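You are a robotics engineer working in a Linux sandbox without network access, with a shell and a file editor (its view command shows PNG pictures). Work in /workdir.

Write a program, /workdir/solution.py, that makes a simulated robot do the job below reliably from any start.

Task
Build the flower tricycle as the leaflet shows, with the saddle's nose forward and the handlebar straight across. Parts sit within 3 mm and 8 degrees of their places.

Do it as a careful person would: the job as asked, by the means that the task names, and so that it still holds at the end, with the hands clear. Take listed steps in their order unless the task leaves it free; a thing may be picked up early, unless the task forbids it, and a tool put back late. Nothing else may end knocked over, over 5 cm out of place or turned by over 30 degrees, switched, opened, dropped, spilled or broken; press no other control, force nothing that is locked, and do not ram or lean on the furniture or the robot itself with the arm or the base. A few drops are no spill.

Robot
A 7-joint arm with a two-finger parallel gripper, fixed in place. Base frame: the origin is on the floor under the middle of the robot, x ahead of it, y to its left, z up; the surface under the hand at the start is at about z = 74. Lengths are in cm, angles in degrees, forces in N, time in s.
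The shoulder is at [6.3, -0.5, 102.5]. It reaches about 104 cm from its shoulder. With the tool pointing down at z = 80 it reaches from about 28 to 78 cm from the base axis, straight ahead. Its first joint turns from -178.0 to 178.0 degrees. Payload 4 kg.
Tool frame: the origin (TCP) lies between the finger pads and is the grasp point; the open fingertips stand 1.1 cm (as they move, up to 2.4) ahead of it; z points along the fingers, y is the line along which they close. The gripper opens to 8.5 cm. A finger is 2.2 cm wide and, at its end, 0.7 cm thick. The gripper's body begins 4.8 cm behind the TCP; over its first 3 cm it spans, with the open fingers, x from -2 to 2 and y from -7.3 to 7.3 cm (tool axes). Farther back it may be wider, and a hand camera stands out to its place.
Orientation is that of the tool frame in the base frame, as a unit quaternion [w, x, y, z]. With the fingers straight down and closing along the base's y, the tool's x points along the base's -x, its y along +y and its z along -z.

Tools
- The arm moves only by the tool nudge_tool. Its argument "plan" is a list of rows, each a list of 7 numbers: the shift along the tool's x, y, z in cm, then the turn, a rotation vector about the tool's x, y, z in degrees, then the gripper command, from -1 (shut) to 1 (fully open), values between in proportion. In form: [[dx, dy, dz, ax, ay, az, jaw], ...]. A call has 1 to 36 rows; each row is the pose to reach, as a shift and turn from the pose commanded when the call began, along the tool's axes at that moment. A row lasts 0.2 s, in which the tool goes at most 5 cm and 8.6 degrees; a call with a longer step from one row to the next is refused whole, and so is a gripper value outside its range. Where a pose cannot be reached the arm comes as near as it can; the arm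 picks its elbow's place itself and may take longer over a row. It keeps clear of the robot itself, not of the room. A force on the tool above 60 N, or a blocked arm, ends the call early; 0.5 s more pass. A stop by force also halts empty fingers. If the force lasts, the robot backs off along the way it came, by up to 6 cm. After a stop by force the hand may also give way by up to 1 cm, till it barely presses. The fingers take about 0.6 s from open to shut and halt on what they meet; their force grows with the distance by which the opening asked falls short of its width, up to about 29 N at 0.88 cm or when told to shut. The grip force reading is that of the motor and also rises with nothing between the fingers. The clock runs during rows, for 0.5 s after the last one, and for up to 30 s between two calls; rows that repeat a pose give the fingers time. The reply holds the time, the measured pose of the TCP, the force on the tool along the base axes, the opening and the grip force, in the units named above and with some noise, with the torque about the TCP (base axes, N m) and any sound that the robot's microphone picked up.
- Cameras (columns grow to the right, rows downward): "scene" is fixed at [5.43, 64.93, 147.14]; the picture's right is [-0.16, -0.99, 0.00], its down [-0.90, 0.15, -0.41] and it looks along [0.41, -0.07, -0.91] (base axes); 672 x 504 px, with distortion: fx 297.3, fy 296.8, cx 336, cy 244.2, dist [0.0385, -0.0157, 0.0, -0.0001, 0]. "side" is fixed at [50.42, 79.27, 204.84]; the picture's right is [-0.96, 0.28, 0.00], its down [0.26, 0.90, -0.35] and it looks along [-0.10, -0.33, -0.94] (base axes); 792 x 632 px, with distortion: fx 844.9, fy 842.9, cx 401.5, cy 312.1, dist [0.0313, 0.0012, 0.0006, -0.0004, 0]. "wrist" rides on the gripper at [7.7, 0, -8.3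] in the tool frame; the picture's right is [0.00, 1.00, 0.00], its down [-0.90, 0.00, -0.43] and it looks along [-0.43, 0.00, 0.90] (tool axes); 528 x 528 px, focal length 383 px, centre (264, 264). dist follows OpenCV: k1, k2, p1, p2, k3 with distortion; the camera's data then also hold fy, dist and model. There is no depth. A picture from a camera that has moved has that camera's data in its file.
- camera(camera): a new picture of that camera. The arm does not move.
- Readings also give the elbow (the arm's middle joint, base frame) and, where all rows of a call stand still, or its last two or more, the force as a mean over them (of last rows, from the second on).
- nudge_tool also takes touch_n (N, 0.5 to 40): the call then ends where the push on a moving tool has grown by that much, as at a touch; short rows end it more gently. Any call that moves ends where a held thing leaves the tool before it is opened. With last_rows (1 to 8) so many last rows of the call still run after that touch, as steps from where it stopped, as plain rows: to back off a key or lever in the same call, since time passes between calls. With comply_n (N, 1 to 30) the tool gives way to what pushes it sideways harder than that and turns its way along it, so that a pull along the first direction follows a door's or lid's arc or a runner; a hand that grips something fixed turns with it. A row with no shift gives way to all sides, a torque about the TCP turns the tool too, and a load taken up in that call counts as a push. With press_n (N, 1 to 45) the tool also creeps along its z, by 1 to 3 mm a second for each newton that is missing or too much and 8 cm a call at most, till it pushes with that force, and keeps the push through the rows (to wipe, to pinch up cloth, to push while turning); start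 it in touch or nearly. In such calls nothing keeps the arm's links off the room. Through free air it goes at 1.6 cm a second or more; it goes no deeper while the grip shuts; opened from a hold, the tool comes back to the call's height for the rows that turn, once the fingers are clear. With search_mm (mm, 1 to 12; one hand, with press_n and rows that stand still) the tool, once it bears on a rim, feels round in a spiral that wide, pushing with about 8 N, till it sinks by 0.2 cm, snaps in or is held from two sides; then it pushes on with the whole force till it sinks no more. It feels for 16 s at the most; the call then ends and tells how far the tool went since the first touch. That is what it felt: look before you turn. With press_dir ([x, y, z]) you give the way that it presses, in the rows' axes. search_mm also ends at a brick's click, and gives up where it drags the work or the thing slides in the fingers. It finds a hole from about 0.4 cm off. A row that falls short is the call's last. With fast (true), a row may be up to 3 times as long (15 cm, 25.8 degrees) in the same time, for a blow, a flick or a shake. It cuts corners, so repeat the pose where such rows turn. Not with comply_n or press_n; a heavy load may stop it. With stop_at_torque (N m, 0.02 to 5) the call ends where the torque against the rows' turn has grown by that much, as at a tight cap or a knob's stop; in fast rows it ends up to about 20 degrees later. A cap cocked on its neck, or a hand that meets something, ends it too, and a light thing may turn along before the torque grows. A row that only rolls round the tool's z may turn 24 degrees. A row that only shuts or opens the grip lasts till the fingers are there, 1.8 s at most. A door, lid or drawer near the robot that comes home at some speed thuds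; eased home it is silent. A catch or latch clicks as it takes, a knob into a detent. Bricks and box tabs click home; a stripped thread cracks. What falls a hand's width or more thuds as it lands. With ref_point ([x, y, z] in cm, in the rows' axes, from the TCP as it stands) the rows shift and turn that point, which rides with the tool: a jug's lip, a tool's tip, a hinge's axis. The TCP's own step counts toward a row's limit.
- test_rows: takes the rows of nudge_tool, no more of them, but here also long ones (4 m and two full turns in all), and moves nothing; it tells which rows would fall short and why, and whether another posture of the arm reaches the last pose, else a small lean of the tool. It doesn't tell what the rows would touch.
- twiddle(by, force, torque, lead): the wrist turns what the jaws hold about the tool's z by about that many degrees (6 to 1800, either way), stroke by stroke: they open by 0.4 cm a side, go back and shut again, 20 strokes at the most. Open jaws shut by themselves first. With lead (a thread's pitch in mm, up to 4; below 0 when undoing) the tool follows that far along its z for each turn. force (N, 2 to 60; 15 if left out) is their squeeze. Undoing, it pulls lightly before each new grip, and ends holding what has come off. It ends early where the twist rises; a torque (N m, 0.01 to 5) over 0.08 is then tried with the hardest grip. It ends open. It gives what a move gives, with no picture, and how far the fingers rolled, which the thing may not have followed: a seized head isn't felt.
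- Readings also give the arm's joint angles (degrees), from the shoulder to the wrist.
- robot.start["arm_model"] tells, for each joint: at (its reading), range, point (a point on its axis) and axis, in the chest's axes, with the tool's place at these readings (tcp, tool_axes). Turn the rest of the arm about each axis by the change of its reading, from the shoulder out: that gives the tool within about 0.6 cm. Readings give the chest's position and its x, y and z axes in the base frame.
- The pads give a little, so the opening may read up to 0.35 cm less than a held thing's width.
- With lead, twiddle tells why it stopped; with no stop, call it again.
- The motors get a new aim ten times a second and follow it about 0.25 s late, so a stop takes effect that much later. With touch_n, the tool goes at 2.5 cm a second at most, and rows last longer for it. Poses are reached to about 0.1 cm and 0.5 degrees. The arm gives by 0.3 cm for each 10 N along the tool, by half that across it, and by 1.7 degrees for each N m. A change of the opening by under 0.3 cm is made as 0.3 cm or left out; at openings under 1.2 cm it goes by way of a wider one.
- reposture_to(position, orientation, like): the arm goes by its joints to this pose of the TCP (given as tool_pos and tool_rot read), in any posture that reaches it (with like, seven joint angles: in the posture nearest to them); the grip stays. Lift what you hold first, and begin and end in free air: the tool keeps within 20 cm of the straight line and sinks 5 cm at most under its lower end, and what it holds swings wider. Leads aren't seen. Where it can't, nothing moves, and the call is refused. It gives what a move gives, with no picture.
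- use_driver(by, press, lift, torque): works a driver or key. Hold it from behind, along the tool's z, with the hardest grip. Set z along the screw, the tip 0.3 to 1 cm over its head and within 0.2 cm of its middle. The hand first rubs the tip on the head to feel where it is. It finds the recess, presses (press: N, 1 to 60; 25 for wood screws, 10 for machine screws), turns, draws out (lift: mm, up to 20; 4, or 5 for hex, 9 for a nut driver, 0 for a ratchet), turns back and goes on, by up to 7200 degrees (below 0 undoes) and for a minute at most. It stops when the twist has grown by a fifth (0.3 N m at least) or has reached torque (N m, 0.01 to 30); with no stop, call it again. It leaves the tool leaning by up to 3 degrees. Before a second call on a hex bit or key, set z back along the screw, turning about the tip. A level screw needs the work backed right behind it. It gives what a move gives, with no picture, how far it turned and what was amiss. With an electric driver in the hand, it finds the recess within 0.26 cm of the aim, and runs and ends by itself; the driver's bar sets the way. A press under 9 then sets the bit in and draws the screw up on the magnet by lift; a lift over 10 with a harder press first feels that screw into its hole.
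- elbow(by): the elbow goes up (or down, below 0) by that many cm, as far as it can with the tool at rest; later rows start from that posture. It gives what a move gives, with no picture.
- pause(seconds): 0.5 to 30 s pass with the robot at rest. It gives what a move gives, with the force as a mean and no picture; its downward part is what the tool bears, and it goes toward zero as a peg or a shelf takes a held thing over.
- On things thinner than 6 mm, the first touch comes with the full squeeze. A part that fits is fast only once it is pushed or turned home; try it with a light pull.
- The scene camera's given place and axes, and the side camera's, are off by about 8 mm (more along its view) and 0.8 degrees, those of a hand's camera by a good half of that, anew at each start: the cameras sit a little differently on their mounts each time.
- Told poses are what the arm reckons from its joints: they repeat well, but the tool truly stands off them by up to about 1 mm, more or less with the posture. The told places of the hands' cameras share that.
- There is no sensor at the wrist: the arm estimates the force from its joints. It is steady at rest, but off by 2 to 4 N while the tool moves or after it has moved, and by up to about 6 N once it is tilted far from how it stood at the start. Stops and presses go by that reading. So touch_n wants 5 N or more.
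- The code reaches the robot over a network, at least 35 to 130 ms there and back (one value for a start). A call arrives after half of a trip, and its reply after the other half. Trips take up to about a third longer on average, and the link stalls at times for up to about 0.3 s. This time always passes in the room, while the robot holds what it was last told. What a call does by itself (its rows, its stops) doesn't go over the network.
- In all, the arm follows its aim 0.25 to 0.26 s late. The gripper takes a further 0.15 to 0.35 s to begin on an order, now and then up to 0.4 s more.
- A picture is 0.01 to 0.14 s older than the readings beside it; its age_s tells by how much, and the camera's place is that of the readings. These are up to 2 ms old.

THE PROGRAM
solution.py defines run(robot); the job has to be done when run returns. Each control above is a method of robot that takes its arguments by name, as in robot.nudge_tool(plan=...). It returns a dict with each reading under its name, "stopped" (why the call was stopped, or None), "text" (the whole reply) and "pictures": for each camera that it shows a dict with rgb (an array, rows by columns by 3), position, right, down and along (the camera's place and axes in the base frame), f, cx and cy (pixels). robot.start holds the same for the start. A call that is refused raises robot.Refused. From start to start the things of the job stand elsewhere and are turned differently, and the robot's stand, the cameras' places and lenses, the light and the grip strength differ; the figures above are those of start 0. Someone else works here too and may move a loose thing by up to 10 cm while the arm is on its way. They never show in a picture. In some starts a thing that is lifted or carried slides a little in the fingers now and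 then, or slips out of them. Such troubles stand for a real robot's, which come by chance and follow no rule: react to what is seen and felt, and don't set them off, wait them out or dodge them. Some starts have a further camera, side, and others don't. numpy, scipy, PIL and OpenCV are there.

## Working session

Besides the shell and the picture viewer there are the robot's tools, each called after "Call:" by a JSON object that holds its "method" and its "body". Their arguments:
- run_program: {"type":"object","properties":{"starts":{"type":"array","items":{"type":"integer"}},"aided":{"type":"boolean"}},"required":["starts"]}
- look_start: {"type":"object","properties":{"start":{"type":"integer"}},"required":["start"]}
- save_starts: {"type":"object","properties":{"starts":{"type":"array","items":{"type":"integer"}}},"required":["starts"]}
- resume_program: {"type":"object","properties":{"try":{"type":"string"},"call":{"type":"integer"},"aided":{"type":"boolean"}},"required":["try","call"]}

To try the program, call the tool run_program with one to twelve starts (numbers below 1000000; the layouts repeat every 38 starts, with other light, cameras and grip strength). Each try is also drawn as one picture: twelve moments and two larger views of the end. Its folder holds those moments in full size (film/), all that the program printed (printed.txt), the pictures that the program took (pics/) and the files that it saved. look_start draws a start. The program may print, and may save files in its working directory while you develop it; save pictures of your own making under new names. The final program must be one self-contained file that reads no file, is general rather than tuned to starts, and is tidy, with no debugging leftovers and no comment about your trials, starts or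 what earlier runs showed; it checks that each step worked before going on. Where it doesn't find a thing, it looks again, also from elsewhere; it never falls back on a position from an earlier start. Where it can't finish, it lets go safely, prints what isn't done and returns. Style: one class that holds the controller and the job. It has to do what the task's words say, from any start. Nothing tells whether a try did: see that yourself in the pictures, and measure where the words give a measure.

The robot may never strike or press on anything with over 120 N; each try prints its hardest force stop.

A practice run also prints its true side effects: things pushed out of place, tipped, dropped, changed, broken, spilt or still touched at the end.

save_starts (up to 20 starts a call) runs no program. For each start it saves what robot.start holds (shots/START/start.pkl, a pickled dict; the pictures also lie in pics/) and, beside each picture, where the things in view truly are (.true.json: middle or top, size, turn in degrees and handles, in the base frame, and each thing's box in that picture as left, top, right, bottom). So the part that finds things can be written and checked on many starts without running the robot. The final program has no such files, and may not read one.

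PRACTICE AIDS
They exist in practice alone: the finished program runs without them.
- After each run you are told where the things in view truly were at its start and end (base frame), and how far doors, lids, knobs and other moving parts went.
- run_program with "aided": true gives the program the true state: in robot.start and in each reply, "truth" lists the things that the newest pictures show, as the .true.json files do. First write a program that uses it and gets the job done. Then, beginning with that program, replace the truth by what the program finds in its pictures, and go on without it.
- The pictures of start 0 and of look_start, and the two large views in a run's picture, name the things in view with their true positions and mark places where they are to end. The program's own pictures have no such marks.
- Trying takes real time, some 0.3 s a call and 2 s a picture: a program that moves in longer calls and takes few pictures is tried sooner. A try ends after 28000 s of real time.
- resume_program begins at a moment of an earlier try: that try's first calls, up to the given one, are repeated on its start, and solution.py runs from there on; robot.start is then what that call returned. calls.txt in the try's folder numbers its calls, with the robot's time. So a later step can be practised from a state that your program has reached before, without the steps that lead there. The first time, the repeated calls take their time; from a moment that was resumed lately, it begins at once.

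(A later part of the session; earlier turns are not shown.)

```bash
cd /workdir; sed -n 790,1040p dev/job.py; cat dev/wrap.py
```

```text
            raise Stuck(f'the fingers met something on their way to the {part.kind}')

    def grip(self, plan):
        """Closes the fingers on the part where a last picture shows it."""
        part, grasp, width = plan.part, plan.grasp, plan.width
        self.close_in(plan)
        seen = self.judge(part.body, part.pose, [self.look()], (0.1, 0.1, 0.03, 1, 1, 2), self.others(part), (8, 5, 3, 2, 2))
        if seen.colour < 0.12:
            self.back_out(part, width)
            raise Stuck(f'the {part.kind} is no longer between the fingers')
        part.pose = seen.pose
        aside = (part.pose @ grasp - self.tool)[:3, 3] * [1, 1, 0]
        if np.linalg.norm(aside) > 0.25:
            self.move(shifted(self.aim, aside), pace=0.5)
        off = difference(part.body, inverse(self.tool) @ part.pose, inverse(grasp))
        self.set_jaws(width - (SOFT_BITE if part.body.soft else BITE))
        if part.body.soft and self.squeeze < 9:
            self.set_jaws(self.opening - 0.3)
        if abs(self.width - width + 0.1) > 0.45:
            self.spurned.append(self.tool)
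            self.back_out(part, width)
            raise Stuck(f'the fingers did not close on the {part.kind}')
        part.first_grip = part.grip = shifted(turned(part.body, inverse(grasp), off[4] * Y), off[:3] * [1, 0, 1])
        self.held, part.width, part.misses = part, width, 0

    def back_out(self, part, width):
        self.set_jaws(width + SPARE)
        self.move(self.aim @ pose((0, 0, -5)))
        part.lost = not self.slot_of(part)

    def unmount(self, part):
        if self.slot_of(part):
            self.slot_of(part).part = None

    def take(self, plan):
        self.tried, plan.part.doubtful = plan.part, not self.slot_of(plan.part)
        self.grip(plan)
        plan.part.doubtful = False
        self.unmount(plan.part)
        self.glide(shifted(self.aim, 3 * Z), pace=0.8)

    def let_go(self):
        """Opens the fingers a little and draws them back."""
        part = self.held
        self.set_jaws(part.width + LET_GO)
        self.held = None
        self.set_pose(part, self.tool @ part.grip)
        self.move(self.aim @ pose((0, 0, -5)), pace=1.2)

    def put_down(self, plan):
        part = self.held
        self.carry_to(self.way_to_seat(plan.goal @ plan.grasp, plan.target))
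        view = self.look()
        self.keep_track(view)
        self.measure_grip([view])
        _, before, mouth, tool = self.way_to_seat(plan.goal @ inverse(part.grip), plan.target)
        if not self.lines_clear([self.tool, before], 0.5):
            raise Stuck('the free place was taken')
        self.glide(before, mouth)
        self.move(tool, pace=0.2, touch_n=7)
        self.let_go()

    def sight(self, plan, views):
        """Takes a picture, and gives the way to the seat for the frame and the grip as they now are."""
        part, slot, planned = self.held, plan.target.slot, plan.goal @ plan.grasp
        views.append(self.look())
        self.locate(self.frame, views, apply(self.frame.pose, slot.seat[:3, 3]))
        self.measure_grip(views)
        home = self.nearest_seat(slot, planned @ part.grip) @ inverse(part.grip)
        distance, swing = gap(home, planned)
        if distance > 3 or swing > 20:
            raise Stuck('the frame or the grip is not as planned for')
        return self.way_to_seat(home, self.seat_of(slot))

    def insert(self, plan):
        """Brings the held part to the mouth of its seat, picture by picture, and pushes it home."""
        part, slot, views = self.held, plan.target.slot, []
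        self.carry_to(self.way_to_seat(plan.goal @ plan.grasp, plan.target))
        for stop in (1, 2, 2):
            stops = self.sight(plan, views)
            if stop == 1:
                self.keep_track(views[-1], self.frame)
            if (height_of(stops[-1], part.width) < self.table or
                    self.crowding_at_seat(stops[-1], part.width, self.seat_of(slot), self.obstacles(), SLACK) == np.inf):
                raise Stuck('the hand has no room at the seat')
            self.glide(stops[stop], pace=2.0)
        self.push_home(plan, stops[-1])

    def feel_for(self, home, slot):
        """Touches down on a spiral of spots round the mouth of an upright seat, till the peg goes in."""
        spacing = 0.09 if slot.kind == 'pin' else 0.15
        for k in range(1, 13):
            self.check_held()
            if self.tool[2, 3] - home[2, 3] < slot.stroke - 0.7:
                return
            spot = shifted(home, heading(137.5 * k + 50 * slot.misses) * spacing * math.sqrt(k))
            above = shifted(spot, Z * (slot.stroke + 0.4))
            self.move(shifted(self.aim, Z * (above - self.aim)[2, 3]), above, pace=0.5)
            self.move(shifted(spot, -0.25 * Z), pace=0.3, touch_n=7)

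    def push_home(self, plan, home):
        """Pushes the held part in and lets go once a picture shows it home; else draws it out again.

        A level push can shove the frame along without being felt, so it is checked on the way."""
        part, slot = self.held, plan.target.slot
        way, slot.part, level = self.seat_of(slot).way, part, not slot.upright
        aside = turn(way * 137 * slot.misses) @ Z * 0.12 * (level and slot.misses > 1)

        def short():
            return float((home - self.tool)[:3, 3] @ way)

        try:
            for left, enough in [(slot.stroke - 1.7, 0)] * (level and short() > 3) + [(0, 0.2), (0, 0.45)]:
                self.move(shifted(home, way * ((0.05 if level else 0.25) - left) + aside * bool(left)), pace=0.3, touch_n=8)
                if slot.misses and not level and short() > slot.stroke - 0.4:
                    self.feel_for(home, slot)
                self.check_held()
                home = self.sight(plan, [])[-1]
                if short() > left + 0.6 or gap(shifted(self.tool, way * short()), home)[0] > 0.6:
                    break
                if short() < enough:
                    self.let_go()
                    self.inspect([slot], [self.look()])
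                    return
            slot.misses, part.misses = slot.misses + 1, part.misses + 1
            raise Stuck(f'the {part.kind} did not go in')
        except Stuck:
            if self.held:
                slot.part = None
                self.move(shifted(self.aim, -way * max(slot.stroke + 0.8 - short(), 0.5)), pace=0.8)
            raise

    def reseat(self, slot):
        """Takes hold of a part that doesn't sit right in its slot, and pushes it home again."""
        part, target = slot.part, self.seat_of(slot)
        target.goals = self.nearest_seat(slot, levelled(part.body, part.pose))[None]
        plan = self.plan(part, target, 25.0)
        if plan is None:
            raise Stuck(f'there is no room to take the {part.kind} again')
        self.grip(plan)
        self.push_home(plan, self.sight(plan, [])[-1])

    def lower_and_let_go(self):
        lowest = min(height_of(self.aim, self.held.width), self.load_at(self.aim)[:, 2].min())
        self.move(shifted(self.aim, Z * (self.table + 0.1 - lowest)), pace=0.5, touch_n=7)
        self.let_go()

    def put_away(self):
        """Frees the hand of a part for which there is no plan, on a bare spot of the table."""
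        spot = self.free_spot(self.held)
        for yaw in (0, 60, -60):
            with contextlib.suppress(Stuck):
                self.travel(self.raised(pose(spot, axes_from(-Z, heading(bearing(spot) + yaw)))))
                self.lower_and_let_go()
            if not self.held:
                return
        raise Stuck('the hand found no place for what it holds')

    def shove(self, part):
        """Pushes a part that can't be gripped where it lies out into the open."""
        ends = self.plan_shove(part)
        if ends is None:
            raise Unavailable(f'the {part.kind} lies out of reach')
        (first, last), (high, near, _) = ends, self.way_to_grasp(ends[0])
        self.come_to([high, near, first])
        self.spurned.append(first)
        self.set_jaws(0)
        self.glide(near)
        if not self.move(first, pace=0.5, touch_n=9) or gap(self.tool, first)[0] < 0.5:
            self.move(last, pace=0.4, touch_n=9)
        part.pose, part.doubtful = shifted(part.pose, (self.tool - first)[:3, 3] * [1, 1, 0]), True
        self.move(self.aim @ pose((0, 0, -5)))

    def draw_frame_closer(self):
        target = self.nearer_places(self.frame)
        plan = target and self.plan(self.frame, target, 15.0)
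        if plan:
            self.grip(plan)
            self.move(shifted(self.tool, (plan.goal - plan.lying)[:3, 3]), pace=0.4)
            self.let_go()

    # ------------------------------------------------------------ the steps

    def fetch(self, slot):
        """Takes up a part for the slot, and gives the plan for it; a part that can't be taken is pushed free."""
        for part in self.loose_parts(slot.kind):
            if part.doubtful:
                self.examine(part)
        self.draw_frame_closer()
        plan, parts = self.choose(slot), self.loose_parts(slot.kind)
        if plan:
            self.take(plan)
            return self.plan(self.held, plan.target, 50.0) or self.plan(self.held, self.aside_of(self.held), 50.0)
        if not parts:
            raise Unavailable(f'no {slot.kind} was found')
        self.examine(parts[0])
        if not parts[0].lost and self.choose(slot) is None:
            self.shove(parts[0])
        return None

    def advance(self, slot):
        """Does the next thing that brings the slot's part nearer to its seat."""
        self.recover([slot.kind, 'frame'])
        if slot.part:
            self.inspect([slot])
            if slot.part and not self.sits_right(slot):
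                self.reseat(slot)
            return
        if self.held and self.held.kind != slot.kind:
            self.put_away()
        plan = self.choose(slot) if self.held else self.fetch(slot)
        if plan and plan.target.slot:
            self.insert(plan)
        elif plan:
            self.put_down(plan)
        elif self.held:
            self.put_away()

    def fill(self, slot):
        """Does one step of the leaflet; tells whether it worked."""
        patience = 18
        while patience > 0 and not self.sits_right(slot):
            try:
                self.advance(slot)
            except Stuck as trouble:
                print(f'{slot.name}: {trouble}')
                patience -= 5 * isinstance(trouble, Unavailable)
            patience -= 1
        return self.sits_right(slot)

    def build(self):
        """Builds the tricycle, checks it, and says what isn't done."""
        try:
            self.survey()
            for _ in range(3):
                if not all(self.fill(slot) for slot in self.steps):
                    break
                self.inspect(self.steps)
                if all(self.sits_right(slot) for slot in self.steps):
                    break
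        except (Stuck, self.robot.Refused) as trouble:
            print(f'Stopped: {trouble}')
        if self.held:
            try:
                self.put_away()
            except Stuck:
                self.lower_and_let_go()
        self.rise()
        undone = [slot.name for slot in self.steps if not self.sits_right(slot)]
        print('Not done: ' + ', '.join(undone) if undone else 'The tricycle is built.')


# ---------------------------------------------------------------- DEV WRAPPER
import pickle, time, traceback, base64
RESUME = None
DROPS = 0
NAMES = {'tricycle frame':'frame','coiled paper wheel':'wheel','red linchpin':'pin','orange paper rose':'rose','black saddle':'saddle','gold handlebar':'handlebar','blue-headed axle':'axle','woven flower holder':'holder','axle rest':'rest','wheel stand':'rack','leaflet':'leaflet','pin block':'block'}
LOG = open('log.txt', 'w'); STATES = []
PLAIN = ('t','tool_pos','tool_rot','wrist_force','mean force','ft_torque','width','grasp_force','joint angles','elbow',"joints allow a turn about the tool's z of",'chest position','chest axes')
class Spy:
    drop = None
    def __init__(s, robot): s.r, s.start, s.Refused, s.n, s.t, s.truth, s.last, s.aim = robot, robot.start, robot.Refused, 0, 0, [], robot.start, None
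    def __getattr__(s, name):
        def call(**k):
            if s.drop is not None and name == 'nudge_tool':
                P = k['plan']; i = max(0, min(s.drop, len(P) - 3)); s.drop = None
                r = s.r.nudge_tool(plan=P[:i] + [[*p[:6], min(1, p[6] + 0.6)] for p in P[i:i + 4]]); s.n += 1; log('DROP', f2(r['tool_pos']))
                r = dict(s.r.nudge_tool(plan=[[0] * 6 + [P[0][6]]] * 3)); s.n += 1; r['stopped'] = 'drop'; return r
            try: r = getattr(s.r, name)(**k)
            except s.Refused as e: log('REFUSED', name, str(e)[:200]); raise
            s.n += 1; s.t = r.get('t', s.t)
            if name == 'camera': s.truth = r.get('truth', [])
            else:
                s.last = r
                o = {a: np.round(b, 1).tolist() for a, b in k.items() if a not in ('plan', 'position', 'orientation', 'like')}
                e = '' if s.aim is None or name != 'nudge_tool' else 'e' + str(np.round(r['tool_pos'] - s.aim[:3, 3], 2).tolist()).replace(' ', '')
                log('', name[:3], len(k.get('plan', [])), o or '', str(np.round(r['tool_pos'], 2).tolist()).replace(' ', ''), e, 'F' + str(r['wrist_force']).replace(' ', ''), 'w', r['width'], r['grasp_force'], np.round(r['joint angles']).astype(int) if name[:3] == 'rep' else '', *[l.replace('the force on the tool changed by as much as was asked', 'TOUCH').split('; the commanded')[0] for l in r['text'].split('\n') if l.split(':')[0] not in PLAIN])
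            return r
        return call
SPY = None
def log(*a):
    LOG.write(f'{SPY.n} {SPY.t:.0f} ' + ' '.join(map(str, a)) + '\n'); LOG.flush()
def f2(a): return str(np.round(a, 2).tolist()).replace(' ', '')
def err(thing, T=None):
    T = thing.pose if T is None else T; c = apply(T, thing.body.middle); L = [t for t in SPY.truth if NAMES.get(t['name']) == thing.kind]
    if not L: return ''
    t = min(L, key=lambda t: np.linalg.norm(c - t['centre'])); return f"err {f2(c - t['centre'])} tilt {angle(T[:3, 2], Z):.0f}/{t['tilt']}"
def tilt_of(T): return round(angle(T[:3, 2], -Z) * (1 if T[2, 0] >= -0.01 else -1))
class Dev(TricycleBuilder):
    def state(s):
        return dict(n=SPY.n, things=[{k: v for k, v in vars(t).items() if k != 'body'} for t in s.things], held=next((i for i, t in enumerate(s.things) if t is s.held), None),
                    slots=[next((i for i, t in enumerate(s.things) if t is sl.part), None) for sl in s.slots], truth=SPY.truth,
                    **{k: v for k, v in vars(s).items() if k not in ('robot', 'kit', 'steps', 'slots', 'parking', 'things', 'held', 'stand', 'tried')})
    def snapshot(s):
        p, w = super().snapshot(); st = s.state(); st['picture'] = {k: v for k, v in p.items() if k != 'rgb'}; st['png'] = cv2.imencode('.png', p['rgb'])[1]
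        with open('states.pk', 'ab') as f: pickle.dump(st, f)
        log('PICTURE'); return p, w
    def move(s, *stops, **k):
        SPY.aim = stops[-1]; return super().move(*stops, **k)
    def locate(s, thing, views, *a):
        old = thing.pose; super().locate(thing, views, *a); log('locate', thing.kind, len(views), 'moved', f2(difference(thing.body, thing.pose, old)), err(thing))
    def locate_mounted(s, slot, views):
        r = super().locate_mounted(slot, views); p = slot.part; seat = s.nearest_seat(slot, p.pose)
        log('MOUNTED', slot.name, len(views), r, f2(np.r_[s.frame.pose[:3, :3].T @ (p.pose - seat)[:3, 3], gap(p.pose, seat)[1]]), err(p)); return r
    def measure_grip(s, views):
        p = s.held; old = p.grip; super().measure_grip(views); log('grip', p.kind, f2(difference(p.body, p.grip, old)), err(p, views[-1].tool @ p.grip))
    def examine(s, part):
        t = time.process_time(); super().examine(part); log('EXAMINED', part.kind, 'LOST' if part.lost else f2(part.pose[:3, 3]) + ' ' + err(part), 'settled', s.settled(part.body, part.pose) is not None, 'cpu %.0f' % (time.process_time() - t))
    def shove(s, part):
        log('SHOVE', part.kind); super().shove(part)
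    def low_way(s, *a):
        t = time.process_time(); p = super().low_way(*a)
        log('LOW', None if p is None else ' '.join('%.0f' % (s.load_at(T)[:, 2].min() - s.table) for T in p), 'cpu %.1f' % (time.process_time() - t))
        if p and DROPS and not getattr(s.held, 'dropped', 0):
            s.held.dropped = 1; rnd = np.random.default_rng(int(1000 * abs(SPY.start['tool_pos'][0])) + SPY.n)
            if rnd.random() < DROPS * (1.5 if s.held.kind == 'wheel' else 0.6): SPY.drop = int(rnd.uniform(0, 1.3) * len(p))
        return p
    def come_to(s, stops):
        if s.held: log('HIGH')
        super().come_to(stops)
    def advance(s, *a):
        with open('marks.pk', 'ab') as f: pickle.dump(s.state(), f)
        return super().advance(*a)
    def choose(s, slot):
        t = time.process_time(); p = super().choose(slot)
        if p is None: log('PLAN NONE'); return p
        log('PLAN', slot.name, 'to', p.target.slot.name if p.target.slot else 'table', 'cost %.1f' % p.cost, 'w', p.width, tilt_of(p.lying @ p.grasp), tilt_of(p.goal @ p.grasp), 'cpu %.0f' % (time.process_time() - t)); return p
    def survey(s):
        if RESUME:
            st = pickle.loads(base64.b64decode(RESUME)); SPY.n = st['n']
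            for k, v in st.items():
                if k not in ('n', 'things', 'held', 'slots', 'truth'): setattr(s, k, v)
            s.things = [SimpleNamespace(body=s.kit[t['kind']], **{'doubtful': t['lost'], **t}) for t in st['things']]
            s.held = None if st['held'] is None else s.things[st['held']]
            for sl, i in zip(s.slots, st['slots']): sl.part = None if i is None else s.things[i]
            return
        super().survey(); log('SURVEY table %.2f' % s.table, f2(s.correction[:3, 3]), *[f'{t.kind}:' + ('LOST' if t.lost else str(np.round(apply(t.pose, t.body.middle), 1)) + '%.0f' % angle(t.pose[:3, 2], Z)) for t in s.things])
_print = print
def print(*a): log('PRINT', *a); _print(SPY.n, *a)
def run(robot):
    global SPY
    SPY = Spy(robot); np.set_printoptions(suppress=True, linewidth=200)
    if RESUME: SPY.start = pickle.loads(base64.b64decode(START))
    try: Dev(SPY).build()
    except Exception: log(traceback.format_exc()); _print(traceback.format_exc()[-500:])
    log('END cpu %.0f' % time.process_time())
```

```bash
cd /workdir; cat dev/kin.py dev/plan.py
```

```text
# ---------------------------------------------------------------- the arm

MAST, MAST_HEAD = np.array([-7.0, 17.0]), np.array([-5.0, 17.0, 150.0])  # the pole on the robot's own stand


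def mast_room(shoulder, elbows, wrist):
    """How much room the arm's links have beside the mast and its head, for each elbow."""
    shares = np.linspace(0, 1, 6)[:, None, None]
    links = np.concatenate([shoulder + shares * (elbows - shoulder), wrist + shares * (elbows - wrist)])
    return np.minimum(np.linalg.norm(links[..., :2] - MAST, axis=-1) - 10, np.linalg.norm(links - MAST_HEAD, axis=-1) - 15).min(0)


def euler_zyz(M):
    """Both sets of angles (a, b, c) with M = Rz(a) Ry(b) Rz(c)."""
    one = np.degrees(np.stack([np.arctan2(M[..., 1, 2], M[..., 0, 2]), np.arccos(np.clip(M[..., 2, 2], -1, 1)),
                               np.arctan2(M[..., 2, 1], -M[..., 2, 0])], -1))
    return one, (one * [1, -1, 1] + [360, 180, 360]) % 360 - 180


def arm_of(start):
    """Shoulder, link lengths and joint ranges, from the model that the robot gives."""
    model = start['arm_model']
    points = np.array(model['point']) @ np.array(start['chest axes']) + start['chest position']
    tcp = np.array(model['tcp']) @ np.array(start['chest axes']) + start['chest position']
    shoulder = np.array([*points[0, :2], points[1, 2]])
    return SimpleNamespace(shoulder=shoulder, upper=np.linalg.norm(points[3] - points[1]),
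                           fore=np.linalg.norm(points[5] - points[3]), hand=np.linalg.norm(tcp - points[5]),
                           limits=np.array(model['range']))


def postures(arm, T, swivels):
    """Joint angles [swivel, wrist branch, joint], elbows and wrist for a tool pose; None out of reach."""
    wrist = T[:3, 3] - arm.hand * T[:3, 2]
    reach = np.linalg.norm(wrist - arm.shoulder)
    if not 20 < reach < arm.upper + arm.fore - 0.3:
        return None
    line = (wrist - arm.shoulder) / reach
    along = (arm.upper ** 2 - arm.fore ** 2 + reach ** 2) / (2 * reach)
    up = unit(Z - line * line[2])
    swing = np.radians(swivels)[:, None]
    out = up * np.cos(swing) + np.cross(line, up) * np.sin(swing)
    elbows = arm.shoulder + along * line + math.sqrt(arm.upper ** 2 - along ** 2) * out
    upper, fore = (elbows - arm.shoulder) / arm.upper, (wrist - elbows) / arm.fore
    hinge = unit(np.cross(upper, fore))
    first, second = euler_zyz(np.stack([np.cross(hinge, upper), hinge, upper], -1))
    shoulder = np.where(np.abs(first[:, 2:]) < 110, first, second) * [1, 1, -1]
    bend = np.degrees(np.arccos((upper * fore).sum(1, keepdims=True)))
    rest = np.stack([np.cross(hinge, fore), hinge, fore], 1) @ T[:3, :3] * [-1, -1, 1]
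    joints = np.stack([np.hstack([shoulder, bend, w * [-1, 1, -1]]) for w in euler_zyz(rest)], 1)
    return joints, elbows, wrist


def best_posture(arm, path):
    """The easiest posture in which the arm can follow the poses: (cost, joint angles at each pose), or None."""
    swivels = np.arange(-60.0, 61, 10)
    found = [postures(arm, T, swivels) for T in path]
    if any(f is None for f in found):
        return None
    q = np.array([f[0] for f in found])
    room = np.minimum(q - arm.limits[:, 0], arm.limits[:, 1] - q).min(0)
    cost = (np.abs(swivels)[:, None] / 30) ** 2 + (np.maximum(0, 1 - room / [25, 20, 25, 20, 35, 15, 25]) ** 2).sum(-1) * 5
    cost += np.maximum(0, 1 - np.abs(q[..., 5]).min(0) / 25) ** 2 * 4 + (np.abs(q[..., 4]).max(0) / 120) ** 2
    cost += np.maximum(0, 1 - q[..., 3].min(0) / 35) ** 2 * 6 + (q[..., 5].min(0) < 0) * 9
    if len(path) > 1:
        leap = np.abs(np.diff(q, axis=0))[..., 3:].max((0, 3))
        cost += np.where(leap > 70, np.inf, (leap / 50) ** 2)
    beside = np.min([mast_room(arm.shoulder, f[1], f[2]) for f in found], 0)
    cost += np.where(beside < 0, np.inf, np.maximum(0, 1 - beside / 4) ** 2 * 3)[:, None]
    cost[room.min(-1) < 4] = np.inf
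    cost[np.array([f[1][:, 2] for f in found]).min(0) < arm.shoulder[2] + 3] = np.inf
    k = np.unravel_index(cost.argmin(), cost.shape)
    return (cost[k], q[:, k[0], k[1]]) if np.isfinite(cost[k]) else None


def tool_at(arm, joints):
    """The tool's pose and the elbow's place for these joint angles."""
    q = np.asarray(joints, float)
    upper = turn(Z * q[0]) @ turn(Y * q[1]) @ turn(-Z * q[2])
    fore = upper @ turn(Y * q[3])
    hand = fore @ turn(-Z * q[4]) @ turn(Y * q[5]) @ turn(-Z * q[6])
    elbow = arm.shoulder + arm.upper * upper[:, 2]
    return pose(elbow + arm.fore * fore[:, 2] + arm.hand * hand[:, 2], hand * [-1, -1, 1]), elbow


def tool_of(reading):
    w, x, y, z = reading['tool_rot']
    return pose(reading['tool_pos'], Rotation.from_quat([x, y, z, w]).as_matrix())


def fingertip(opening):
    """How far the fingertips stand ahead of the TCP; the fingers swing on links."""
    return math.sqrt(5.75 ** 2 - (opening / 2 - 0.55) ** 2) - 3.3


CAMERA_PLACE = (7.7, 0, -8.3)
FINGER_BOXES = 10


@functools.lru_cache(256)
def hand_boxes(narrow, wide):
    """Boxes [low, high] in the tool frame that hold the hand while it opens from narrow to wide; fingers first."""
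    tip, root = fingertip(narrow), fingertip(wide)
    inner, outer = narrow / 2, wide / 2
    finger = [[(-1.1, inner, root - 3.75), (1.1, outer + 0.7, tip)],
              [(-0.9, inner + 0.7, root - 3.75), (0.9, outer + 1.35, tip - 0.6)],
              [(-1.5, inner, root - 4.4), (1.5, outer + 1.8, tip - 3.7)],
              [(-2.0, max(inner - 1.5, 0), root - 5.8), (2.0, outer + 3.3, tip - 4.3)],
              [(-2.0, max(inner - 3.0, 0), -9.6), (2.0, min(outer + 6.2, 7.4), tip - 5.7)]]
    mirrored = [[(a[0], -b[1], a[2]), (b[0], -a[1], b[2])] for a, b in finger]
    body = [[(-2, -3, -8), (2, 3, -4.7)], [(-4.2, -4.2, -26), (4.2, 4.2, -7.8)], [(-7, -7, -36), (7, 7, -26)],
            [(-6, -2.2, -12), (-3, 2.2, -7.8)], [(3, -1.8, -12.5), (10, 1.8, -7.5)], [(3, -4.9, -17), (8.8, 4.9, -13.8)]]
    return np.array(finger + mirrored + body)


def corners_of(boxes):
    picks = np.array([[(k >> axis) & 1 for axis in range(3)] for k in range(8)])
    return np.where(picks, boxes[:, 1:], boxes[:, :1]).reshape(-1, 3)


# ---------------------------------------------------------------- grasps

STAND = [(16, z) for z in range(72, 93, 2)] + [(12, 94), (9, 97)]  # radii and heights of the robot's own stand
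SPARE = 1.1  # how much wider than the part the jaws stand as they go round it


def levelled(body, T):
    """For a round part, the same pose spun about its axis so that its y is level."""
    if not body.round or abs(T[2, 2]) > 0.99:
        return T
    return pose(T[:3, 3], axes_from(T[:3, 2], Z))


@functools.cache
def hand_corners(width):
    corners = corners_of(hand_boxes(width, min(width + SPARE, 8.5)))
    corners = corners[ConvexHull(corners).vertices]
    return np.column_stack([corners, np.ones(len(corners))])


def height_of(tools, width):
    """The height of the hand's lowest point, for tool poses [..., 4, 4]."""
    return (tools[..., 2, :] @ hand_corners(width).T).min(-1)


def tilt_cost(tools, width, table):
    """The cost of the hand's tilt, more where the camera gets low; endless where the hand would touch the table."""
    tilt = np.degrees(np.arccos(np.clip(-tools[..., 2, 2], -1, 1)))
    cost = (tilt / 45) ** 2 + (np.maximum(0, -tools[..., 2, 0] - 0.55) / 0.2) ** 2
    return np.where((height_of(tools, width) > table + 0.1) & (tilt < 96), cost, np.inf)


def carrying_cost(start, tools):
    """The cost of how far the hand has to go and to turn from one pose to each of the others."""
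    turning = (3 - (tools[:, :3, :3] * start[:3, :3]).sum((1, 2))) / 4
    return 0.6 * turning + np.linalg.norm(tools[:, :3, 3] - start[:3, 3], axis=1) / 60


def blindness(grasp, length):
    """The cost of a grasp in which the camera looks down the part's axis, so that its head hides the peg."""
    return 6 * np.clip((48 - angle(apply(grasp, CAMERA_PLACE) + length * Z, Z)) / 25, 0, 1)


def pinches_of(body, T):
    """Grips on the outermost points of a part that lies at T, or of its head; they serve only to move it aside."""
    grips = []
    for points, way in itertools.product((body.corners, body.corners[body.corners[:, 2] > 0.72]), range(0, 180, 10)):
        closing = heading(way) @ T[:3, :3]
        along = points @ closing
        ends = np.array([points[np.abs(along - end) < 0.03].mean(0) for end in (along.min(), along.max())])
        skew = angle(ends[1] - ends[0], closing)
        if skew < 25 and np.ptp(along) < 7.5:
            grips.append(SimpleNamespace(middle=ends.mean(0), closing=closing, width=round(np.ptp(along), 1),
                                         patch=ends - ends.mean(0), cost=7 + skew / 5, floors=()))
    return grips


def grasps_of(body, T, table, pinches):
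    """The ways to take a part that lies at T: [(cost, tool pose in the part's frame, width)], cheapest first."""
    found = []
    down = -T[2, :3]
    for grip in body.grips + (pinches_of(body, T) if pinches else []):
        if abs(grip.closing @ down) > 0.6:
            continue
        steepest = unit(down - grip.closing * (grip.closing @ down))
        tip = fingertip(grip.width)
        for closing, swing in itertools.product((grip.closing, -grip.closing), np.arange(-75, 76, 7.5)):
            along = turn(closing * swing) @ steepest
            axes = np.column_stack([np.cross(closing, along), closing, along])
            offsets = np.array([(x, 0, depth - tip) for x in np.arange(-3, 4) * 0.28 for depth in (0.35, 0.7, 1.1)])
            tools = np.tile(pose(rotation=axes), (len(offsets), 1, 1))
            tools[:, :3, 3] = grip.middle + offsets @ axes.T
            for level, height in [(T, table), *grip.floors]:
                lacking = np.maximum(height + 0.22 - height_of(level @ tools, grip.width), 0)
                offsets[:, 2] -= lacking / max(-level[2, :3] @ along, 0.1)
                tools[:, :3, 3] = grip.middle + offsets @ axes.T
            patch = grip.patch @ axes - offsets[:, None]
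            inset = np.minimum(1.1 - np.abs(patch[..., 0]), tip - patch[..., 2])
            covered = np.clip(inset / 0.4 + 0.2, 0, 1).mean(1)
            costs = grip.cost + 6 * (1 - covered) + 0.6 * np.abs(offsets[:, 0]) + tilt_cost(T @ tools, grip.width, table)
            found += [(costs[k], tools[k], grip.width) for k in np.unique(offsets.round(2), True, axis=0)[1]
                      if covered[k] > 0.3 and np.isfinite(costs[k])]
    return sorted(found, key=lambda f: f[0])


def swept(boxes, by):
    """Boxes that hold these ones all along a shift."""
    return boxes + np.array([np.minimum(by, 0), np.maximum(by, 0)])


def room_for(boxes, T, cloud):
    """The distance from each of the hand's boxes to the cloud, as far as it is under 2.5 cm."""
    local = T[:3, :3].T @ cloud.T - (T[:3, 3] @ T[:3, :3])[:, None]
    distances = []
    for group in (boxes[:FINGER_BOXES], boxes[FINGER_BOXES:]):
        near = ((local > group[:, 0].min(0)[:, None] - 2.5) & (local < group[:, 1].max(0)[:, None] + 2.5)).all(0)
        points = local[:, near]
        outside = np.maximum(np.maximum(group[:, 0, :, None] - points, points - group[:, 1, :, None]), 0)
        distances.append(np.sqrt((outside ** 2).sum(1).min(1, initial=2.5 ** 2)))
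    return np.concatenate(distances)


def crowding(cloud, placings, slack=0.0):
    """The cost of how close the hand comes to the cloud in these (boxes, pose) pairs; the fingers may come closest."""
    cost = 0.0
    for boxes, T in placings:
        distances = room_for(boxes, T, cloud) + slack
        fingers, body = distances[:FINGER_BOXES].min() - 0.12, distances[FINGER_BOXES:].min() - 0.5
        if min(fingers, body) < 0:
            return np.inf
        cost = max(cost, 5 * max(0, 1 - min(fingers, body) / 0.6) ** 2 + 1 - body / 2)
    return cost


def cells_of(points):
    """Where points lie on a map of the room with cells of half a cm."""
    return tuple(np.clip(2 * points[:, :2] + 256, 0, 511).astype(int).T)


def relief_of(cloud, table):
    """The map of how high things stand, each made 1.5 cm wider all round."""
    heights = np.full((512, 512), table)
    np.maximum.at(heights, cells_of(cloud), cloud[:, 2])
    return cv2.dilate(heights, cv2.getStructuringElement(cv2.MORPH_ELLIPSE, (7, 7)))


def points_in(boxes):
    return np.vstack([np.stack(np.meshgrid(*[np.linspace(a, b, 2 + int((b - a) / 1.2)) for a, b in zip(*box)]), -1).reshape(-1, 3)
                      for box in boxes])


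def add_up(cost, more_costs, limit):
    """The sum of the costs, worked out only as long as it stays under the limit."""
    while cost < limit and (more := next(more_costs, None)) is not None:
        cost += more
    return cost


def key_of(numbers):
    return (numbers * 20).round().astype(int).tobytes()


def nearest_alike(body, T, near):
    """Of the poses in which a part looks as at T, the one turned least from near."""
    best = min((T @ same for same in body.alike), key=lambda A: gap(A, near)[1])
    return pose(best[:3, 3], axes_from(best[:3, 2], near[:3, 0])) if body.round else best
```

```bash
cd /workdir; cat dev/t20.py; export OMP_NUM_THREADS=1 OPENBLAS_NUM_THREADS=1; python3 dev/t20.py 022_start10 022_start6 022_start3 022_start8 022_start9 022_start12 | cut -c1-200 | head -60; sh dev/L 022_start10 186 200 200; sh dev/L 022_start6 178 192 260
```

```text
# elbow's height and the links' room at each picture
exec(open('/workdir/dev/lab.py').read())
for run in sys.argv[1:]:
    out=[]
    for st in states(run):
        if not st['things'] or any(t['pose'] is None for t in st['things']): continue
        b=restore(st,run); T,el=tool_at(b.arm,b.joints); wr=T[:3,3]-b.arm.hand*T[:3,2]; sh=np.linspace(0,1,8)[:,None]
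        L=np.vstack([b.arm.shoulder+sh[3:]*(el-b.arm.shoulder),el+sh*(wr-el)]); c=b.obstacles()[len(b.stand):]
        q=best_posture(b.arm,[T]); e2=tool_at(b.arm,q[1][0])[1] if q else el*0
        out.append((st['n'],round(el[2]),round(e2[2]),round(cKDTree(c).query(L)[0].min()),round(mast_room(b.arm.shoulder,el[None],wr)[0]),b.joints.round().astype(int).tolist()))
    print(run,'least room',min(o[3] for o in out)); last=-99
    for o in out:
        if (o[1]<o[2]-8 or o[3]<11) and o[0]>last+12: print('  ',*o); last=o[0]
022_start10 least room 8
   100 98 120 20 11 [-7, 96, -95, 68, 16, 87, 87]
   195 86 121 12 11 [-15, 113, -111, 84, 32, 73, 72]
   361 112 121 20 11 [-4, 77, -58, 71, -19, 85, 115]
022_start6 least room 13
   173 111 127 23 -4 [114, 78, 71, 89, 12, 69, -106]
022_start3 least room 13
022_start8 least room 13
   145 106 125 20 11 [-25, 85, -76, 86, -3, 73, 102]
   171 133 142 38 11 [15, 43, -81, 107, 46, 71, 113]
   309 111 124 23 11 [-14, 78, -69, 75, -3, 87, 106]
022_start9 least room 11
022_start12 least room 13
   80 103 125 22 11 [-70, 90, -84, 86, 6, 74, 94]
   129 113 125 22 11 [-66, 75, -62, 87, -17, 76, 115]
   333 115 124 24 11 [-57, 73, -60, 75, -11, 88, 113]
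186 nud 6 [11.68,33.89,81.93] F[-0.3,-0.1,1.0] w 2.64 0.1 
187 locate pin 2 moved [0.33,-0.12,-0.01,0.01,0.02,0.06] err [-0.09,0.02,0.04] tilt 90/90
188 nud 2 [12.44,33.65,81.94] F[-1.5,-1.0,1.0] w 2.68 0.2 
189 nud 12 {'touch_n': 9} [12.44,33.66,76.92] F[-0.8,1.1,1.4] w 2.64 0.0 
191 nud 3 [12.45,33.68,76.94] F[-0.9,1.1,1.4] w 1.56 29.7 
192 nud 5 [12.48,33.7,79.95] F[-1.4,-0.3,0.5] w 1.56 29.6 
192 LOW 4 4 5 5 6 6 7 7 7 8 8 8 9 9 9 9 9 9 9 10 11 11 11 12 12 13 13 13 13 13 12 12 13 13 13 14 15 16 18 18 18 18 18 18 18 18 17 16 16 16 16 16 15 15 16 16 17 19 19 cpu 0.0
193 nud 36 [27.36,35.7,89.74] F[-1.6,-0.1,-1.2] w 1.56 29.9 
194 nud 26 [37.11,36.99,95.96] F[-2.2,-0.4,0.2] w 1.56 29.7 
195 locate frame 1 moved [0.0,0.0,0.0,0.0,0.0,0.0] err [-0.16,0.03,0.03] tilt 0/0
195 grip pin [0.1,0.0,0.11,0.0,-1.57,-0.05] err [-0.14,0.06,-0.04] tilt 2/0
195 PRINT right linchpin: the hand has no room at the seat
195 PLAN right linchpin to head tube cost 9.5 w 1.58 1 91 cpu 0
195 LOW 19 19 17 16 16 16 17 17 17 17 17 17 17 16 16 16 17 17 17 17 19 19 cpu 0.0
196 nud 25 [36.74,36.59,95.82] F[-1.7,-0.3,-1.6] w 1.56 30.4 
197 locate frame 1 moved [0.0,0.0,0.0,0.0,0.0,0.0] err [-0.16,0.03,0.03] tilt 0/0
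197 grip pin [0.01,-0.0,0.01,0.06,-0.24,-0.08] err [-0.14,0.13,-0.02] tilt 1/1
198 nud 2 [36.72,36.59,95.82] F[-1.8,-0.4,-1.6] w 1.56 30.0 
199 locate frame 2 moved [0.0,0.0,0.0,0.0,0.0,0.0] err [-0.16,0.03,0.03] tilt 0/0
199 grip pin [-0.0,-0.0,0.0,0.0,-0.16,-0.03] err [-0.05,0.14,-0.02] tilt 1/1
200 nud 4 [36.73,36.51,90.78] F[-2.2,-0.9,-0.9] w 1.56 29.9 
178 nud 2 [38.83,32.74,91.49] F[-2.1,0.3,2.2] w 1.59 27.0 
179 nud 10 {'touch_n': 8} [38.82,32.84,89.13] F[-2.4,-0.3,6.3] w 1.59 27.9 
180 locate frame 1 moved [-0.0,0.0,-0.0,-0.08,0.06,-0.1] err [-0.13,0.09,0.02] tilt 0/0
180 grip pin [-0.01,0.01,-0.02,-0.12,-1.24,-0.35] err [-0.02,0.01,-0.05] tilt 1/1
181 nud 3 [38.83,32.85,89.14] F[-1.9,-0.2,2.4] w 2.43 0.0 
182 nud 6 [35.08,35.96,89.73] F[-1.2,2.8,1.5] w 2.43 0.1 
183 locate frame 1 moved [-0.01,-0.02,-0.01,-0.13,0.11,-0.24] err [-0.14,0.08,0.0] tilt 0/0
183 MOUNTED head tube 1 True [0.0,0.0,-0.02,0.39] err [-0.06,0.07,0.09] tilt 0/4
183 PLAN right linchpin to right linchpin cost 1.0 w 1.58 0 0 cpu 4
184 nud 3 [35.12,36.04,97.73] F[-2.0,0.7,2.5] w 2.43 0.1 
184 REFUSED reposture_to it found no way there; nothing moved
184 PRINT right linchpin: the arm found no way to a pose
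184 PLAN right linchpin to right linchpin cost 1.1 w 1.58 0 0 cpu 3
184 REFUSED reposture_to it found no way there; nothing moved
184 PRINT right linchpin: the arm found no way to a pose
184 PLAN right linchpin to right linchpin cost 1.1 w 1.58 0 0 cpu 3
184 REFUSED reposture_to it found no way there; nothing moved
184 PRINT right linchpin: the arm found no way to a pose
184 PLAN right linchpin to right linchpin cost 1.2 w 1.58 0 0 cpu 3
184 REFUSED reposture_to it found no way there; nothing moved
184 PRINT right linchpin: the arm found no way to a pose
184 PLAN right linchpin to right linchpin cost 1.1 w 1.58 8 8 cpu 3
185 rep 0 [38.42,29.26,94.46] F[-2.1,0.0,-1.9] w 2.43 0.1 [ 82 35 34 91 11 70 -100]
186 rep 0 [36.67,29.38,95.54] F[0.1,-1.0,0.1] w 2.43 0.0 [ 49 21 1 99 8 60 -94]
187 nud 3 [36.67,29.36,95.52] F[0.6,-1.0,0.3] w 8.53 0.1 
188 MOUNTED head tube 1 True [-0.03,0.05,-0.2,2.98] err [0.01,0.06,-0.09] tilt 3/4
189 nud 3 [39.65,32.58,95.0] F[1.3,-0.4,0.1] w 2.67 0.1 
190 MOUNTED head tube 2 True [-0.01,0.11,-0.03,3.29] err [0.04,0.01,0.08] tilt 3/4
191 nud 2 [39.69,32.32,95.16] F[0.8,-0.4,0.0] w 2.67 0.0 
192 nud 11 {'touch_n': 9} [39.86,32.0,90.25] F[-0.5,-1.8,0.1] w 2.67 0.2 
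```

```bash
cd /workdir; cat dev/vision.py
```

```text
# ---------------------------------------------------------------- what the pictures show

RAGGED = 0.1  # how far the petals stand off a rose's smooth shape


def tones_of(rgb):
    """Each pixel as the logarithms of red over green, blue over green, and green."""
    red, green, blue = np.log(cv2.GaussianBlur(rgb.astype(np.float32), (0, 0), 0.6) + 10).transpose(2, 0, 1)
    return np.dstack([red - green, blue - green, green])


def table_tones(rgb):
    """The tones of the pixels that have the table's pale green."""
    tones = tones_of(rgb)[::4, ::4].reshape(-1, 3)
    greenness = -(tones[:, 0] + tones[:, 1]) / 2
    return tones[(greenness > 0.04) & (greenness < 0.13) & (np.abs(tones[:, 0] - tones[:, 1]) < 0.17) & (tones[:, 2] > 4.4)]


def colour_maps(rgb, table_tone):
    """For each colour, how well each pixel fits it, from 0 to 255 (no other colour fits better)."""
    tones = tones_of(rgb) - np.float32(table_tone)
    misfit = {}
    for name, mean, (a, b, c, d, e, f) in PALETTE:
        whitened = cv2.transform(tones - np.float32(mean), np.float32([[a, b, c], [0, d, e], [0, 0, f]]))
        value = cv2.transform(whitened * whitened, np.full((1, 3), 0.5)) - math.log(a * d * f)
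        misfit[name] = np.minimum(misfit.get(name, value), value)
    least = np.minimum.reduce([*misfit.values(), np.full(rgb.shape[:2], ODD_COLOUR, np.float32)])
    maps = {name: (255 * np.exp((least - value) / 2.5)).astype(np.uint8) for name, value in misfit.items()}
    grey = cv2.GaussianBlur(tones[..., 2], (0, 0), 1.0)
    busy = cv2.blur((grey < cv2.dilate(grey, np.ones((5, 5))) - 0.12).astype(np.float32), (41, 41))
    light = cv2.blur(np.float32(maps['white'] > 100), (41, 41))
    maps['print'] = np.uint8((busy > 0.12) & (light > 0.3) & (cv2.blur(maps['table'], (5, 5)) < 200)) * 255
    return maps


def camera_pose(picture):
    left, _, right = np.linalg.svd(np.column_stack([picture['right'], picture['down'], picture['along']]))
    return pose(picture['position'], left @ right)


def view_of(picture, table_tone):
    """A picture of the hand's camera, made ready for measuring."""
    rgb = picture['rgb']
    return SimpleNamespace(rgb=rgb, soft=cv2.GaussianBlur(rgb.astype(np.float32), (0, 0), 0.7), focal=picture['f'],
                           centre=np.array([picture['cx'], picture['cy']]) - 0.5, colours=colour_maps(rgb, table_tone),
                           camera=camera_pose(picture), blockers=[], free=np.ones(rgb.shape[:2], np.uint8))


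def pixels_of(view, points):
    seen = apply(inverse(view.camera), points)
    return seen[..., :2] / np.maximum(seen[..., 2:], 1e-3) * view.focal + view.centre


def ray_of(view, pixel):
    return view.camera[:3, :3] @ unit([*((pixel - view.centre) / view.focal), 1])


def cover(view, things):
    """Where the view is free of these (shape, pose) pairs."""
    free = np.ones(view.rgb.shape[:2], np.uint8)
    for body, T in things:
        for piece in body.pieces:
            points = apply(T, piece.quads[:, :4].reshape(-1, 3))
            points = points[(points - view.camera[:3, 3]) @ view.camera[:3, 2] > 1.5]
            if len(points):
                cv2.fillConvexPoly(free, cv2.convexHull(pixels_of(view, points).round().astype(np.int32)), 0)
    return free


def unblocked(view, points, others, margin):
    clear = np.ones(len(points), bool)
    for body, T in [*view.blockers, *others]:
        back = inverse(T)
        clear[clear] = ~hidden(body, apply(back, points[clear]), apply(back, view.camera[:3, 3]), -margin)
    return clear


def skin_seen(body, T, view):
    """The points of the skin that face the camera unhidden, the area in pixels that each covers, and its colour."""
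    skin, eye = body.skin, apply(inverse(T), view.camera[:3, 3])
    to_eye = eye - skin.points
    far = np.linalg.norm(to_eye, axis=1)
    areas = (to_eye * skin.normals).sum(1) / far ** 3 * skin.area * view.focal ** 2
    shown = areas > 0
    shown[shown] = ~hidden(body, skin.points[shown], eye)
    return apply(T, skin.points[shown]), areas[shown], skin.colours[shown]


def colour_fits(view, points, colours):
    """How well the picture has these colours at the points [..., point, 3], and which of them are in view."""
    pixels = pixels_of(view, points)
    shown = inside(view, pixels, 0)
    columns, rows = np.moveaxis(np.where(shown[..., None], pixels + 0.5, 0).astype(int), -1, 0)
    fits = np.zeros(shown.shape)
    for colour in set(colours):
        own = colours == colour
        fits[..., own] = view.colours[colour][rows[..., own], columns[..., own]] / 255
    return fits, shown & (view.free[rows, columns] > 0)


def likeness(body, T, view, others=()):
    """The share of the shape that the view shows, and the share of that which has the right colours."""
    points, areas, colours = skin_seen(body, T, view)
    fits, shown = colour_fits(view, points, colours)
    shown[shown] = unblocked(view, points[shown], others, -0.05)
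    return (areas @ shown) / max(areas.sum(), 1e-6), (areas @ (shown * fits)) / max(areas @ shown, 1e-6)


def evidence(body, T, views, shifts):
    """For each shift of the pose, the pixels that speak for the shape less those that speak against it."""
    total = np.zeros(len(shifts))
    for view in views:
        points, areas, colours = skin_seen(body, T, view)
        fits, shown = colour_fits(view, points + shifts[:, None], colours)
        to_middle = apply(T, body.middle) - view.camera[:3, 3]
        total += (shown * (fits - 0.4)) @ areas * (to_middle @ to_middle) / np.square(to_middle + shifts).sum(1)
    return total


def turned(body, T, vector):
    """The pose turned about the shape's middle."""
    middle = apply(T, body.middle)
    return pose(middle, vector) @ shifted(T, -middle)


def lattice(count, first=X, second=Y):
    steps = range(-count, count + 1)
    return np.array([a * first + b * second for a in steps for b in steps])


def climb(body, T, views, step, swing, plane=(X, Y)):
    """Slides and turns a pose in a plane to where the colours fit best: (evidence, pose)."""
    grid = lattice(2, *plane)
    for _ in range(3):
        turns = [turned(body, T, np.cross(*plane) * by) for by in (0, -swing, swing)]
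        scores = np.array([evidence(body, A, views, grid * step) for A in turns])
        k, shift = np.unravel_index(scores.argmax(), scores.shape)
        T, step, swing = shifted(turns[k], grid[shift] * step), step / 2, swing / 2
    return scores.max(), T


def patches_of(view, colours, free, scale):
    """The pixels of each patch of these colours; scale is in pixels to the cm."""
    mask = np.uint8(np.maximum.reduce([view.colours[c] for c in colours]) > 200) * free
    mask = cv2.morphologyEx(mask, cv2.MORPH_OPEN, np.ones((3, 3)))
    mask = cv2.morphologyEx(mask, cv2.MORPH_CLOSE, np.ones((int(scale / 8) * 2 + 3,) * 2))
    count, labels = cv2.connectedComponents(mask)
    return [np.argwhere(labels == k)[:, ::-1] for k in range(1, count)]


def middles_of(pixels, count):
    """The middles of so many equal shares of a patch, cut across its length."""
    length = np.linalg.eigh(np.cov(pixels.T))[1][:, -1]
    return [share.mean(0) for share in np.array_split(pixels[(pixels @ length).argsort()], count)]


def on_level(view, pixel, height):
    """Where the pixel's ray comes down to this height."""
    ray, eye = ray_of(view, pixel), view.camera[:3, 3]
    return eye + ray * (height - eye[2]) / min(ray[2], -0.05)


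def match(body, floors, view, pixel, views, wide=2):
    """The poses that fit best for a shape whose key colours show at this pixel, with their rests."""
    step = body.radius / 9
    grid = lattice(wide) * step
    found = []
    for rest in body.rests:
        tried = []
        for floor in floors:
            for yaw in rest.yaws:
                T = pose(Z * floor, Z * yaw) @ rest.pose
                T = shifted(T, on_level(view, pixel, T[2, 3]) - T[:3, 3])
                points, areas, colours = skin_seen(body, T, view)
                weights = areas * (np.isin(colours, body.keys) + 1e-3)
                key = weights @ points / weights.sum()
                T = shifted(T, on_level(view, pixel, key[2]) - key)
                scores = evidence(body, T, views, grid)
                tried.append((scores.max(), shifted(T, grid[scores.argmax()]), rest))
        found += sorted(tried, key=lambda f: -f[0])[:2]
    found = sorted(found, key=lambda f: -f[0])[:6]
    found = sorted([(*climb(body, T, views, step / 2, 8), rest) for _, T, rest in found], key=lambda f: -f[0])
    return [(T, rest) for score, T, rest in found[:4] if score > max(0.7 * found[0][0], 0)]


def match_tumbled(body, floor, pixel, views):
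    """The poses that fit best for a part that may lie any way and at any height; the pixel is of the last view."""
    key = body.skin.points[np.isin(body.skin.colours, body.keys)].mean(0)
    places = np.array([on_level(views[-1], pixel, floor + height) for height in np.arange(0.5, 15, 0.4)])
    scores = sum(evidence(body, pose(-R @ key, R), views, places) for R in (np.eye(3), turn(90 * X), turn(90 * Y)))
    if scores.max() < 0:
        return []
    grid, tried = np.mgrid[-1:2, -1:2, -1:2].reshape(3, -1).T * body.radius / 6, []
    for k, spin in itertools.product(range(90), [0] if body.round else range(0, 360 // len(body.alike), 30)):
        R = turn(Z * 137.5 * k) @ turn(Y * math.degrees(math.acos(1 - (k + 0.5) / 45))) @ turn(Z * spin)
        T = pose(places[scores.argmax()] - R @ key, R)
        nearby = evidence(body, T, views, grid)
        tried.append((nearby.max(), shifted(T, grid[nearby.argmax()])))
    found = sorted(tried, key=lambda f: -f[0])[:8]
    for plane in ((X, Y), (Y, Z), (Z, X)):
        found = [climb(body, T, views, body.radius / 16, 8, plane) for _, T in found]
    return [T for _, T in sorted(found, key=lambda f: -f[0])[:5]]


def edge_offsets(view, pixels, normals, colours, outer, reach):
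    """How far along each normal the picture has the edge, and how clear it is there.

    The normals point away from the shape; at its outline (outer) the shape's colour has to end at the edge."""
    steps = np.arange(-reach - 2.5, reach + 2.51, 0.5)
    lines = pixels[:, None] + steps[:, None] * normals[:, None]
    along = normals[:, None, ::-1] * [1, -1]
    profile = sum(sample(view.soft, lines + k * along) for k in (-1, 0, 1)) / 3
    slope = np.linalg.norm(profile[:, 6:-4] - profile[:, 4:-6], axis=2)
    own = np.ones(lines.shape[:2])
    for colour in set(colours) & set(view.colours):
        own[colours == colour] = sample(view.colours[colour], lines[colours == colour]) / 255
    within, without = (own[:, :-10] + own[:, 2:-8]) / 2, (own[:, 10:] + own[:, 8:-2]) / 2
    plausible = np.where(outer[:, None], (0.15 + within) * (1.3 - without), 0.6 * (0.15 + np.maximum(within, without)))
    steps = steps[5:-5]
    merit = np.sqrt(slope) * plausible * np.exp(-0.5 * (steps / (0.8 * reach)) ** 2)
    merit = np.where((slope[:, 1:-1] >= slope[:, 2:]) & (slope[:, 1:-1] > slope[:, :-2]), merit[:, 1:-1], 0)
    k, line = merit.argmax(1) + 1, np.arange(len(merit))
    before, peak, after = slope[line, k - 1], slope[line, k], slope[line, k + 1]
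    offsets = steps[k] + 0.25 * np.clip((before - after) / np.minimum(before - 2 * peak + after, -1e-6), -2, 2)
    return offsets, np.clip((peak - 3) / 9, 0, 1) * np.clip(2 * plausible[line, k], 0, 1) * (merit.max(1) > 0)


def edge_rows(body, T, view, reach, others):
    """For points on the shape's edges: their places, how a small move shifts them, their offsets, clearness and scatter."""
    eye = view.camera[:3, 3]
    size = body.radius * view.focal / np.linalg.norm(apply(T, body.middle) - eye)
    edge, outer, points, outward = outline_of(body, apply(inverse(T), eye), np.clip(size / 25, 1.5, 4) / view.focal)
    points, outward = apply(T, points), outward @ T[:3, :3].T
    pixels, depths = pixels_of(view, points), (points - eye) @ view.camera[:3, 2]
    shown = inside(view, pixels, reach + 3) & (depths > 3)
    shown[shown] = unblocked(view, points[shown], others, 0.06)
    if not shown.any():
        return np.zeros((0, 3)), np.zeros((0, 6)), np.zeros(0), np.zeros(0), np.zeros(0)
    edge, outer, points, outward, pixels, depths = (a[shown] for a in (edge, outer, points, outward, pixels, depths))
    across = outward @ view.camera[:3, :2]
    offsets, weights = edge_offsets(view, pixels, unit(across), body.edge_colours[edge], outer, reach)
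    pull = outward * (view.focal / depths / np.linalg.norm(across, axis=1))[:, None]
    rows = np.hstack([pull, np.radians(np.cross(points - apply(T, body.middle), pull))])
    return points, rows, offsets, weights, np.where(body.edge_colours[edge] == 'rose', np.maximum(1, RAGGED * view.focal / depths), 1)


def difference(body, A, B):
    """The shift of the shape's middle and the turn that lead from pose B to pose A."""
    return np.concatenate([apply(A, body.middle) - apply(B, body.middle), turn_of(A[:3, :3] @ B[:3, :3].T)])


def fit(body, guess, views, spread, reaches, others=(), focus=None, expected=None):
    """Moves a pose till the shape's edges lie on those of the views.

    spread tells how far the pose may be from the expected one (three shifts, three turns, or their covariance).
    Edges near the point focus count most. Gives the pose, its covariance, and how many edge points were found
    (support) as a share of those in view (agreement)."""
    prior = np.linalg.inv(np.diag(np.square(spread)) if np.ndim(spread) == 1 else spread)
    expected, T = guess if expected is None else expected, guess
    for reach in reaches:
        found = [edge_rows(body, T, view, reach, others) for view in views]
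        points, rows, offsets, clear, scatter = map(np.concatenate, zip(*found))
        rows, offsets = rows / scatter[:, None], offsets / scatter
        base = clear / 4 if focus is None else clear / 4 / (1 + (np.linalg.norm(points - focus, axis=1) / 5) ** 2)
        stray, move = difference(body, T, expected), np.zeros(6)
        for width in (1, 0.5, 0.3, 0.2, 0.2):
            weights = base / (1 + ((offsets - rows @ move) / max(0.6, reach * width)) ** 2) ** 2
            information = rows.T @ (rows * weights[:, None]) + prior
            move = np.linalg.solve(information, rows.T @ (weights * offsets) - prior @ stray)
        T = shifted(turned(body, T, move[3:]), move[:3])
    support = clear @ np.exp(-0.5 * (offsets - rows @ move) ** 2)
    return SimpleNamespace(pose=T, covariance=np.linalg.inv(information), support=support,
                           agreement=support / max(len(clear), 1))


def best_agreeing(body, fits, view, others=()):
    """The first of the fits that suits the newest view about as well as the last one, made on that view alone."""
    alone = [fit(body, f.pose, [view], (1e-3,) * 6, (2,), others).agreement for f in fits]
    return next(f for f, agreement in zip(fits, alone) if agreement >= 0.85 * alone[-1])


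def find_strips(view, opening):
    """Where the camera sees the fingers' light strips: [(place in its own frame, place in the tool frame)]."""
    strips, tip, bare = strip_shape(opening), fingertip(opening), altered(view, blockers=[])
    marks = [(y, z, dy, 0) for y, dy in ((0.19, -1), (0.7, 1)) for z in (1.5, 2.0, 2.5, 3.0, 3.5)]
    marks += [(y, 3.76, 0, 1) for y in (0.3, 0.45, 0.6)]
    pairs = np.array([(1.1, side * (opening / 2 + y + out * dy), tip - z - out * dz)
                      for side in (-1, 1) for y, z, dy, dz in marks for out in (-0.09, 0.09)])
    shifts = np.mgrid[-1.3:1.3:0.08, -1:1:0.07, -1.6:1.6:0.1].reshape(3, -1).T
    light = sample(np.log(view.soft.mean(2) + 10), pixels_of(view, pairs + shifts[:, None]))
    contrast = np.clip(light[:, ::2] - light[:, 1::2], -0.3, 0.3).mean(1) - light[:, ::2].std(1)
    seen = max([fit(strips, pose(shifts[k]), [bare], (1, 1, 1, 0.5, 0.5, 0.7), (4, 3, 2, 2)) for k in contrast.argsort()[-4:]],
               key=lambda f: f.agreement)
    places = [strips.middle + side * 2.5 * Y for side in (-1, 1)]
    return [(apply(inverse(view.camera) @ seen.pose, p), p) for p in places if seen.agreement > 0.6]
```

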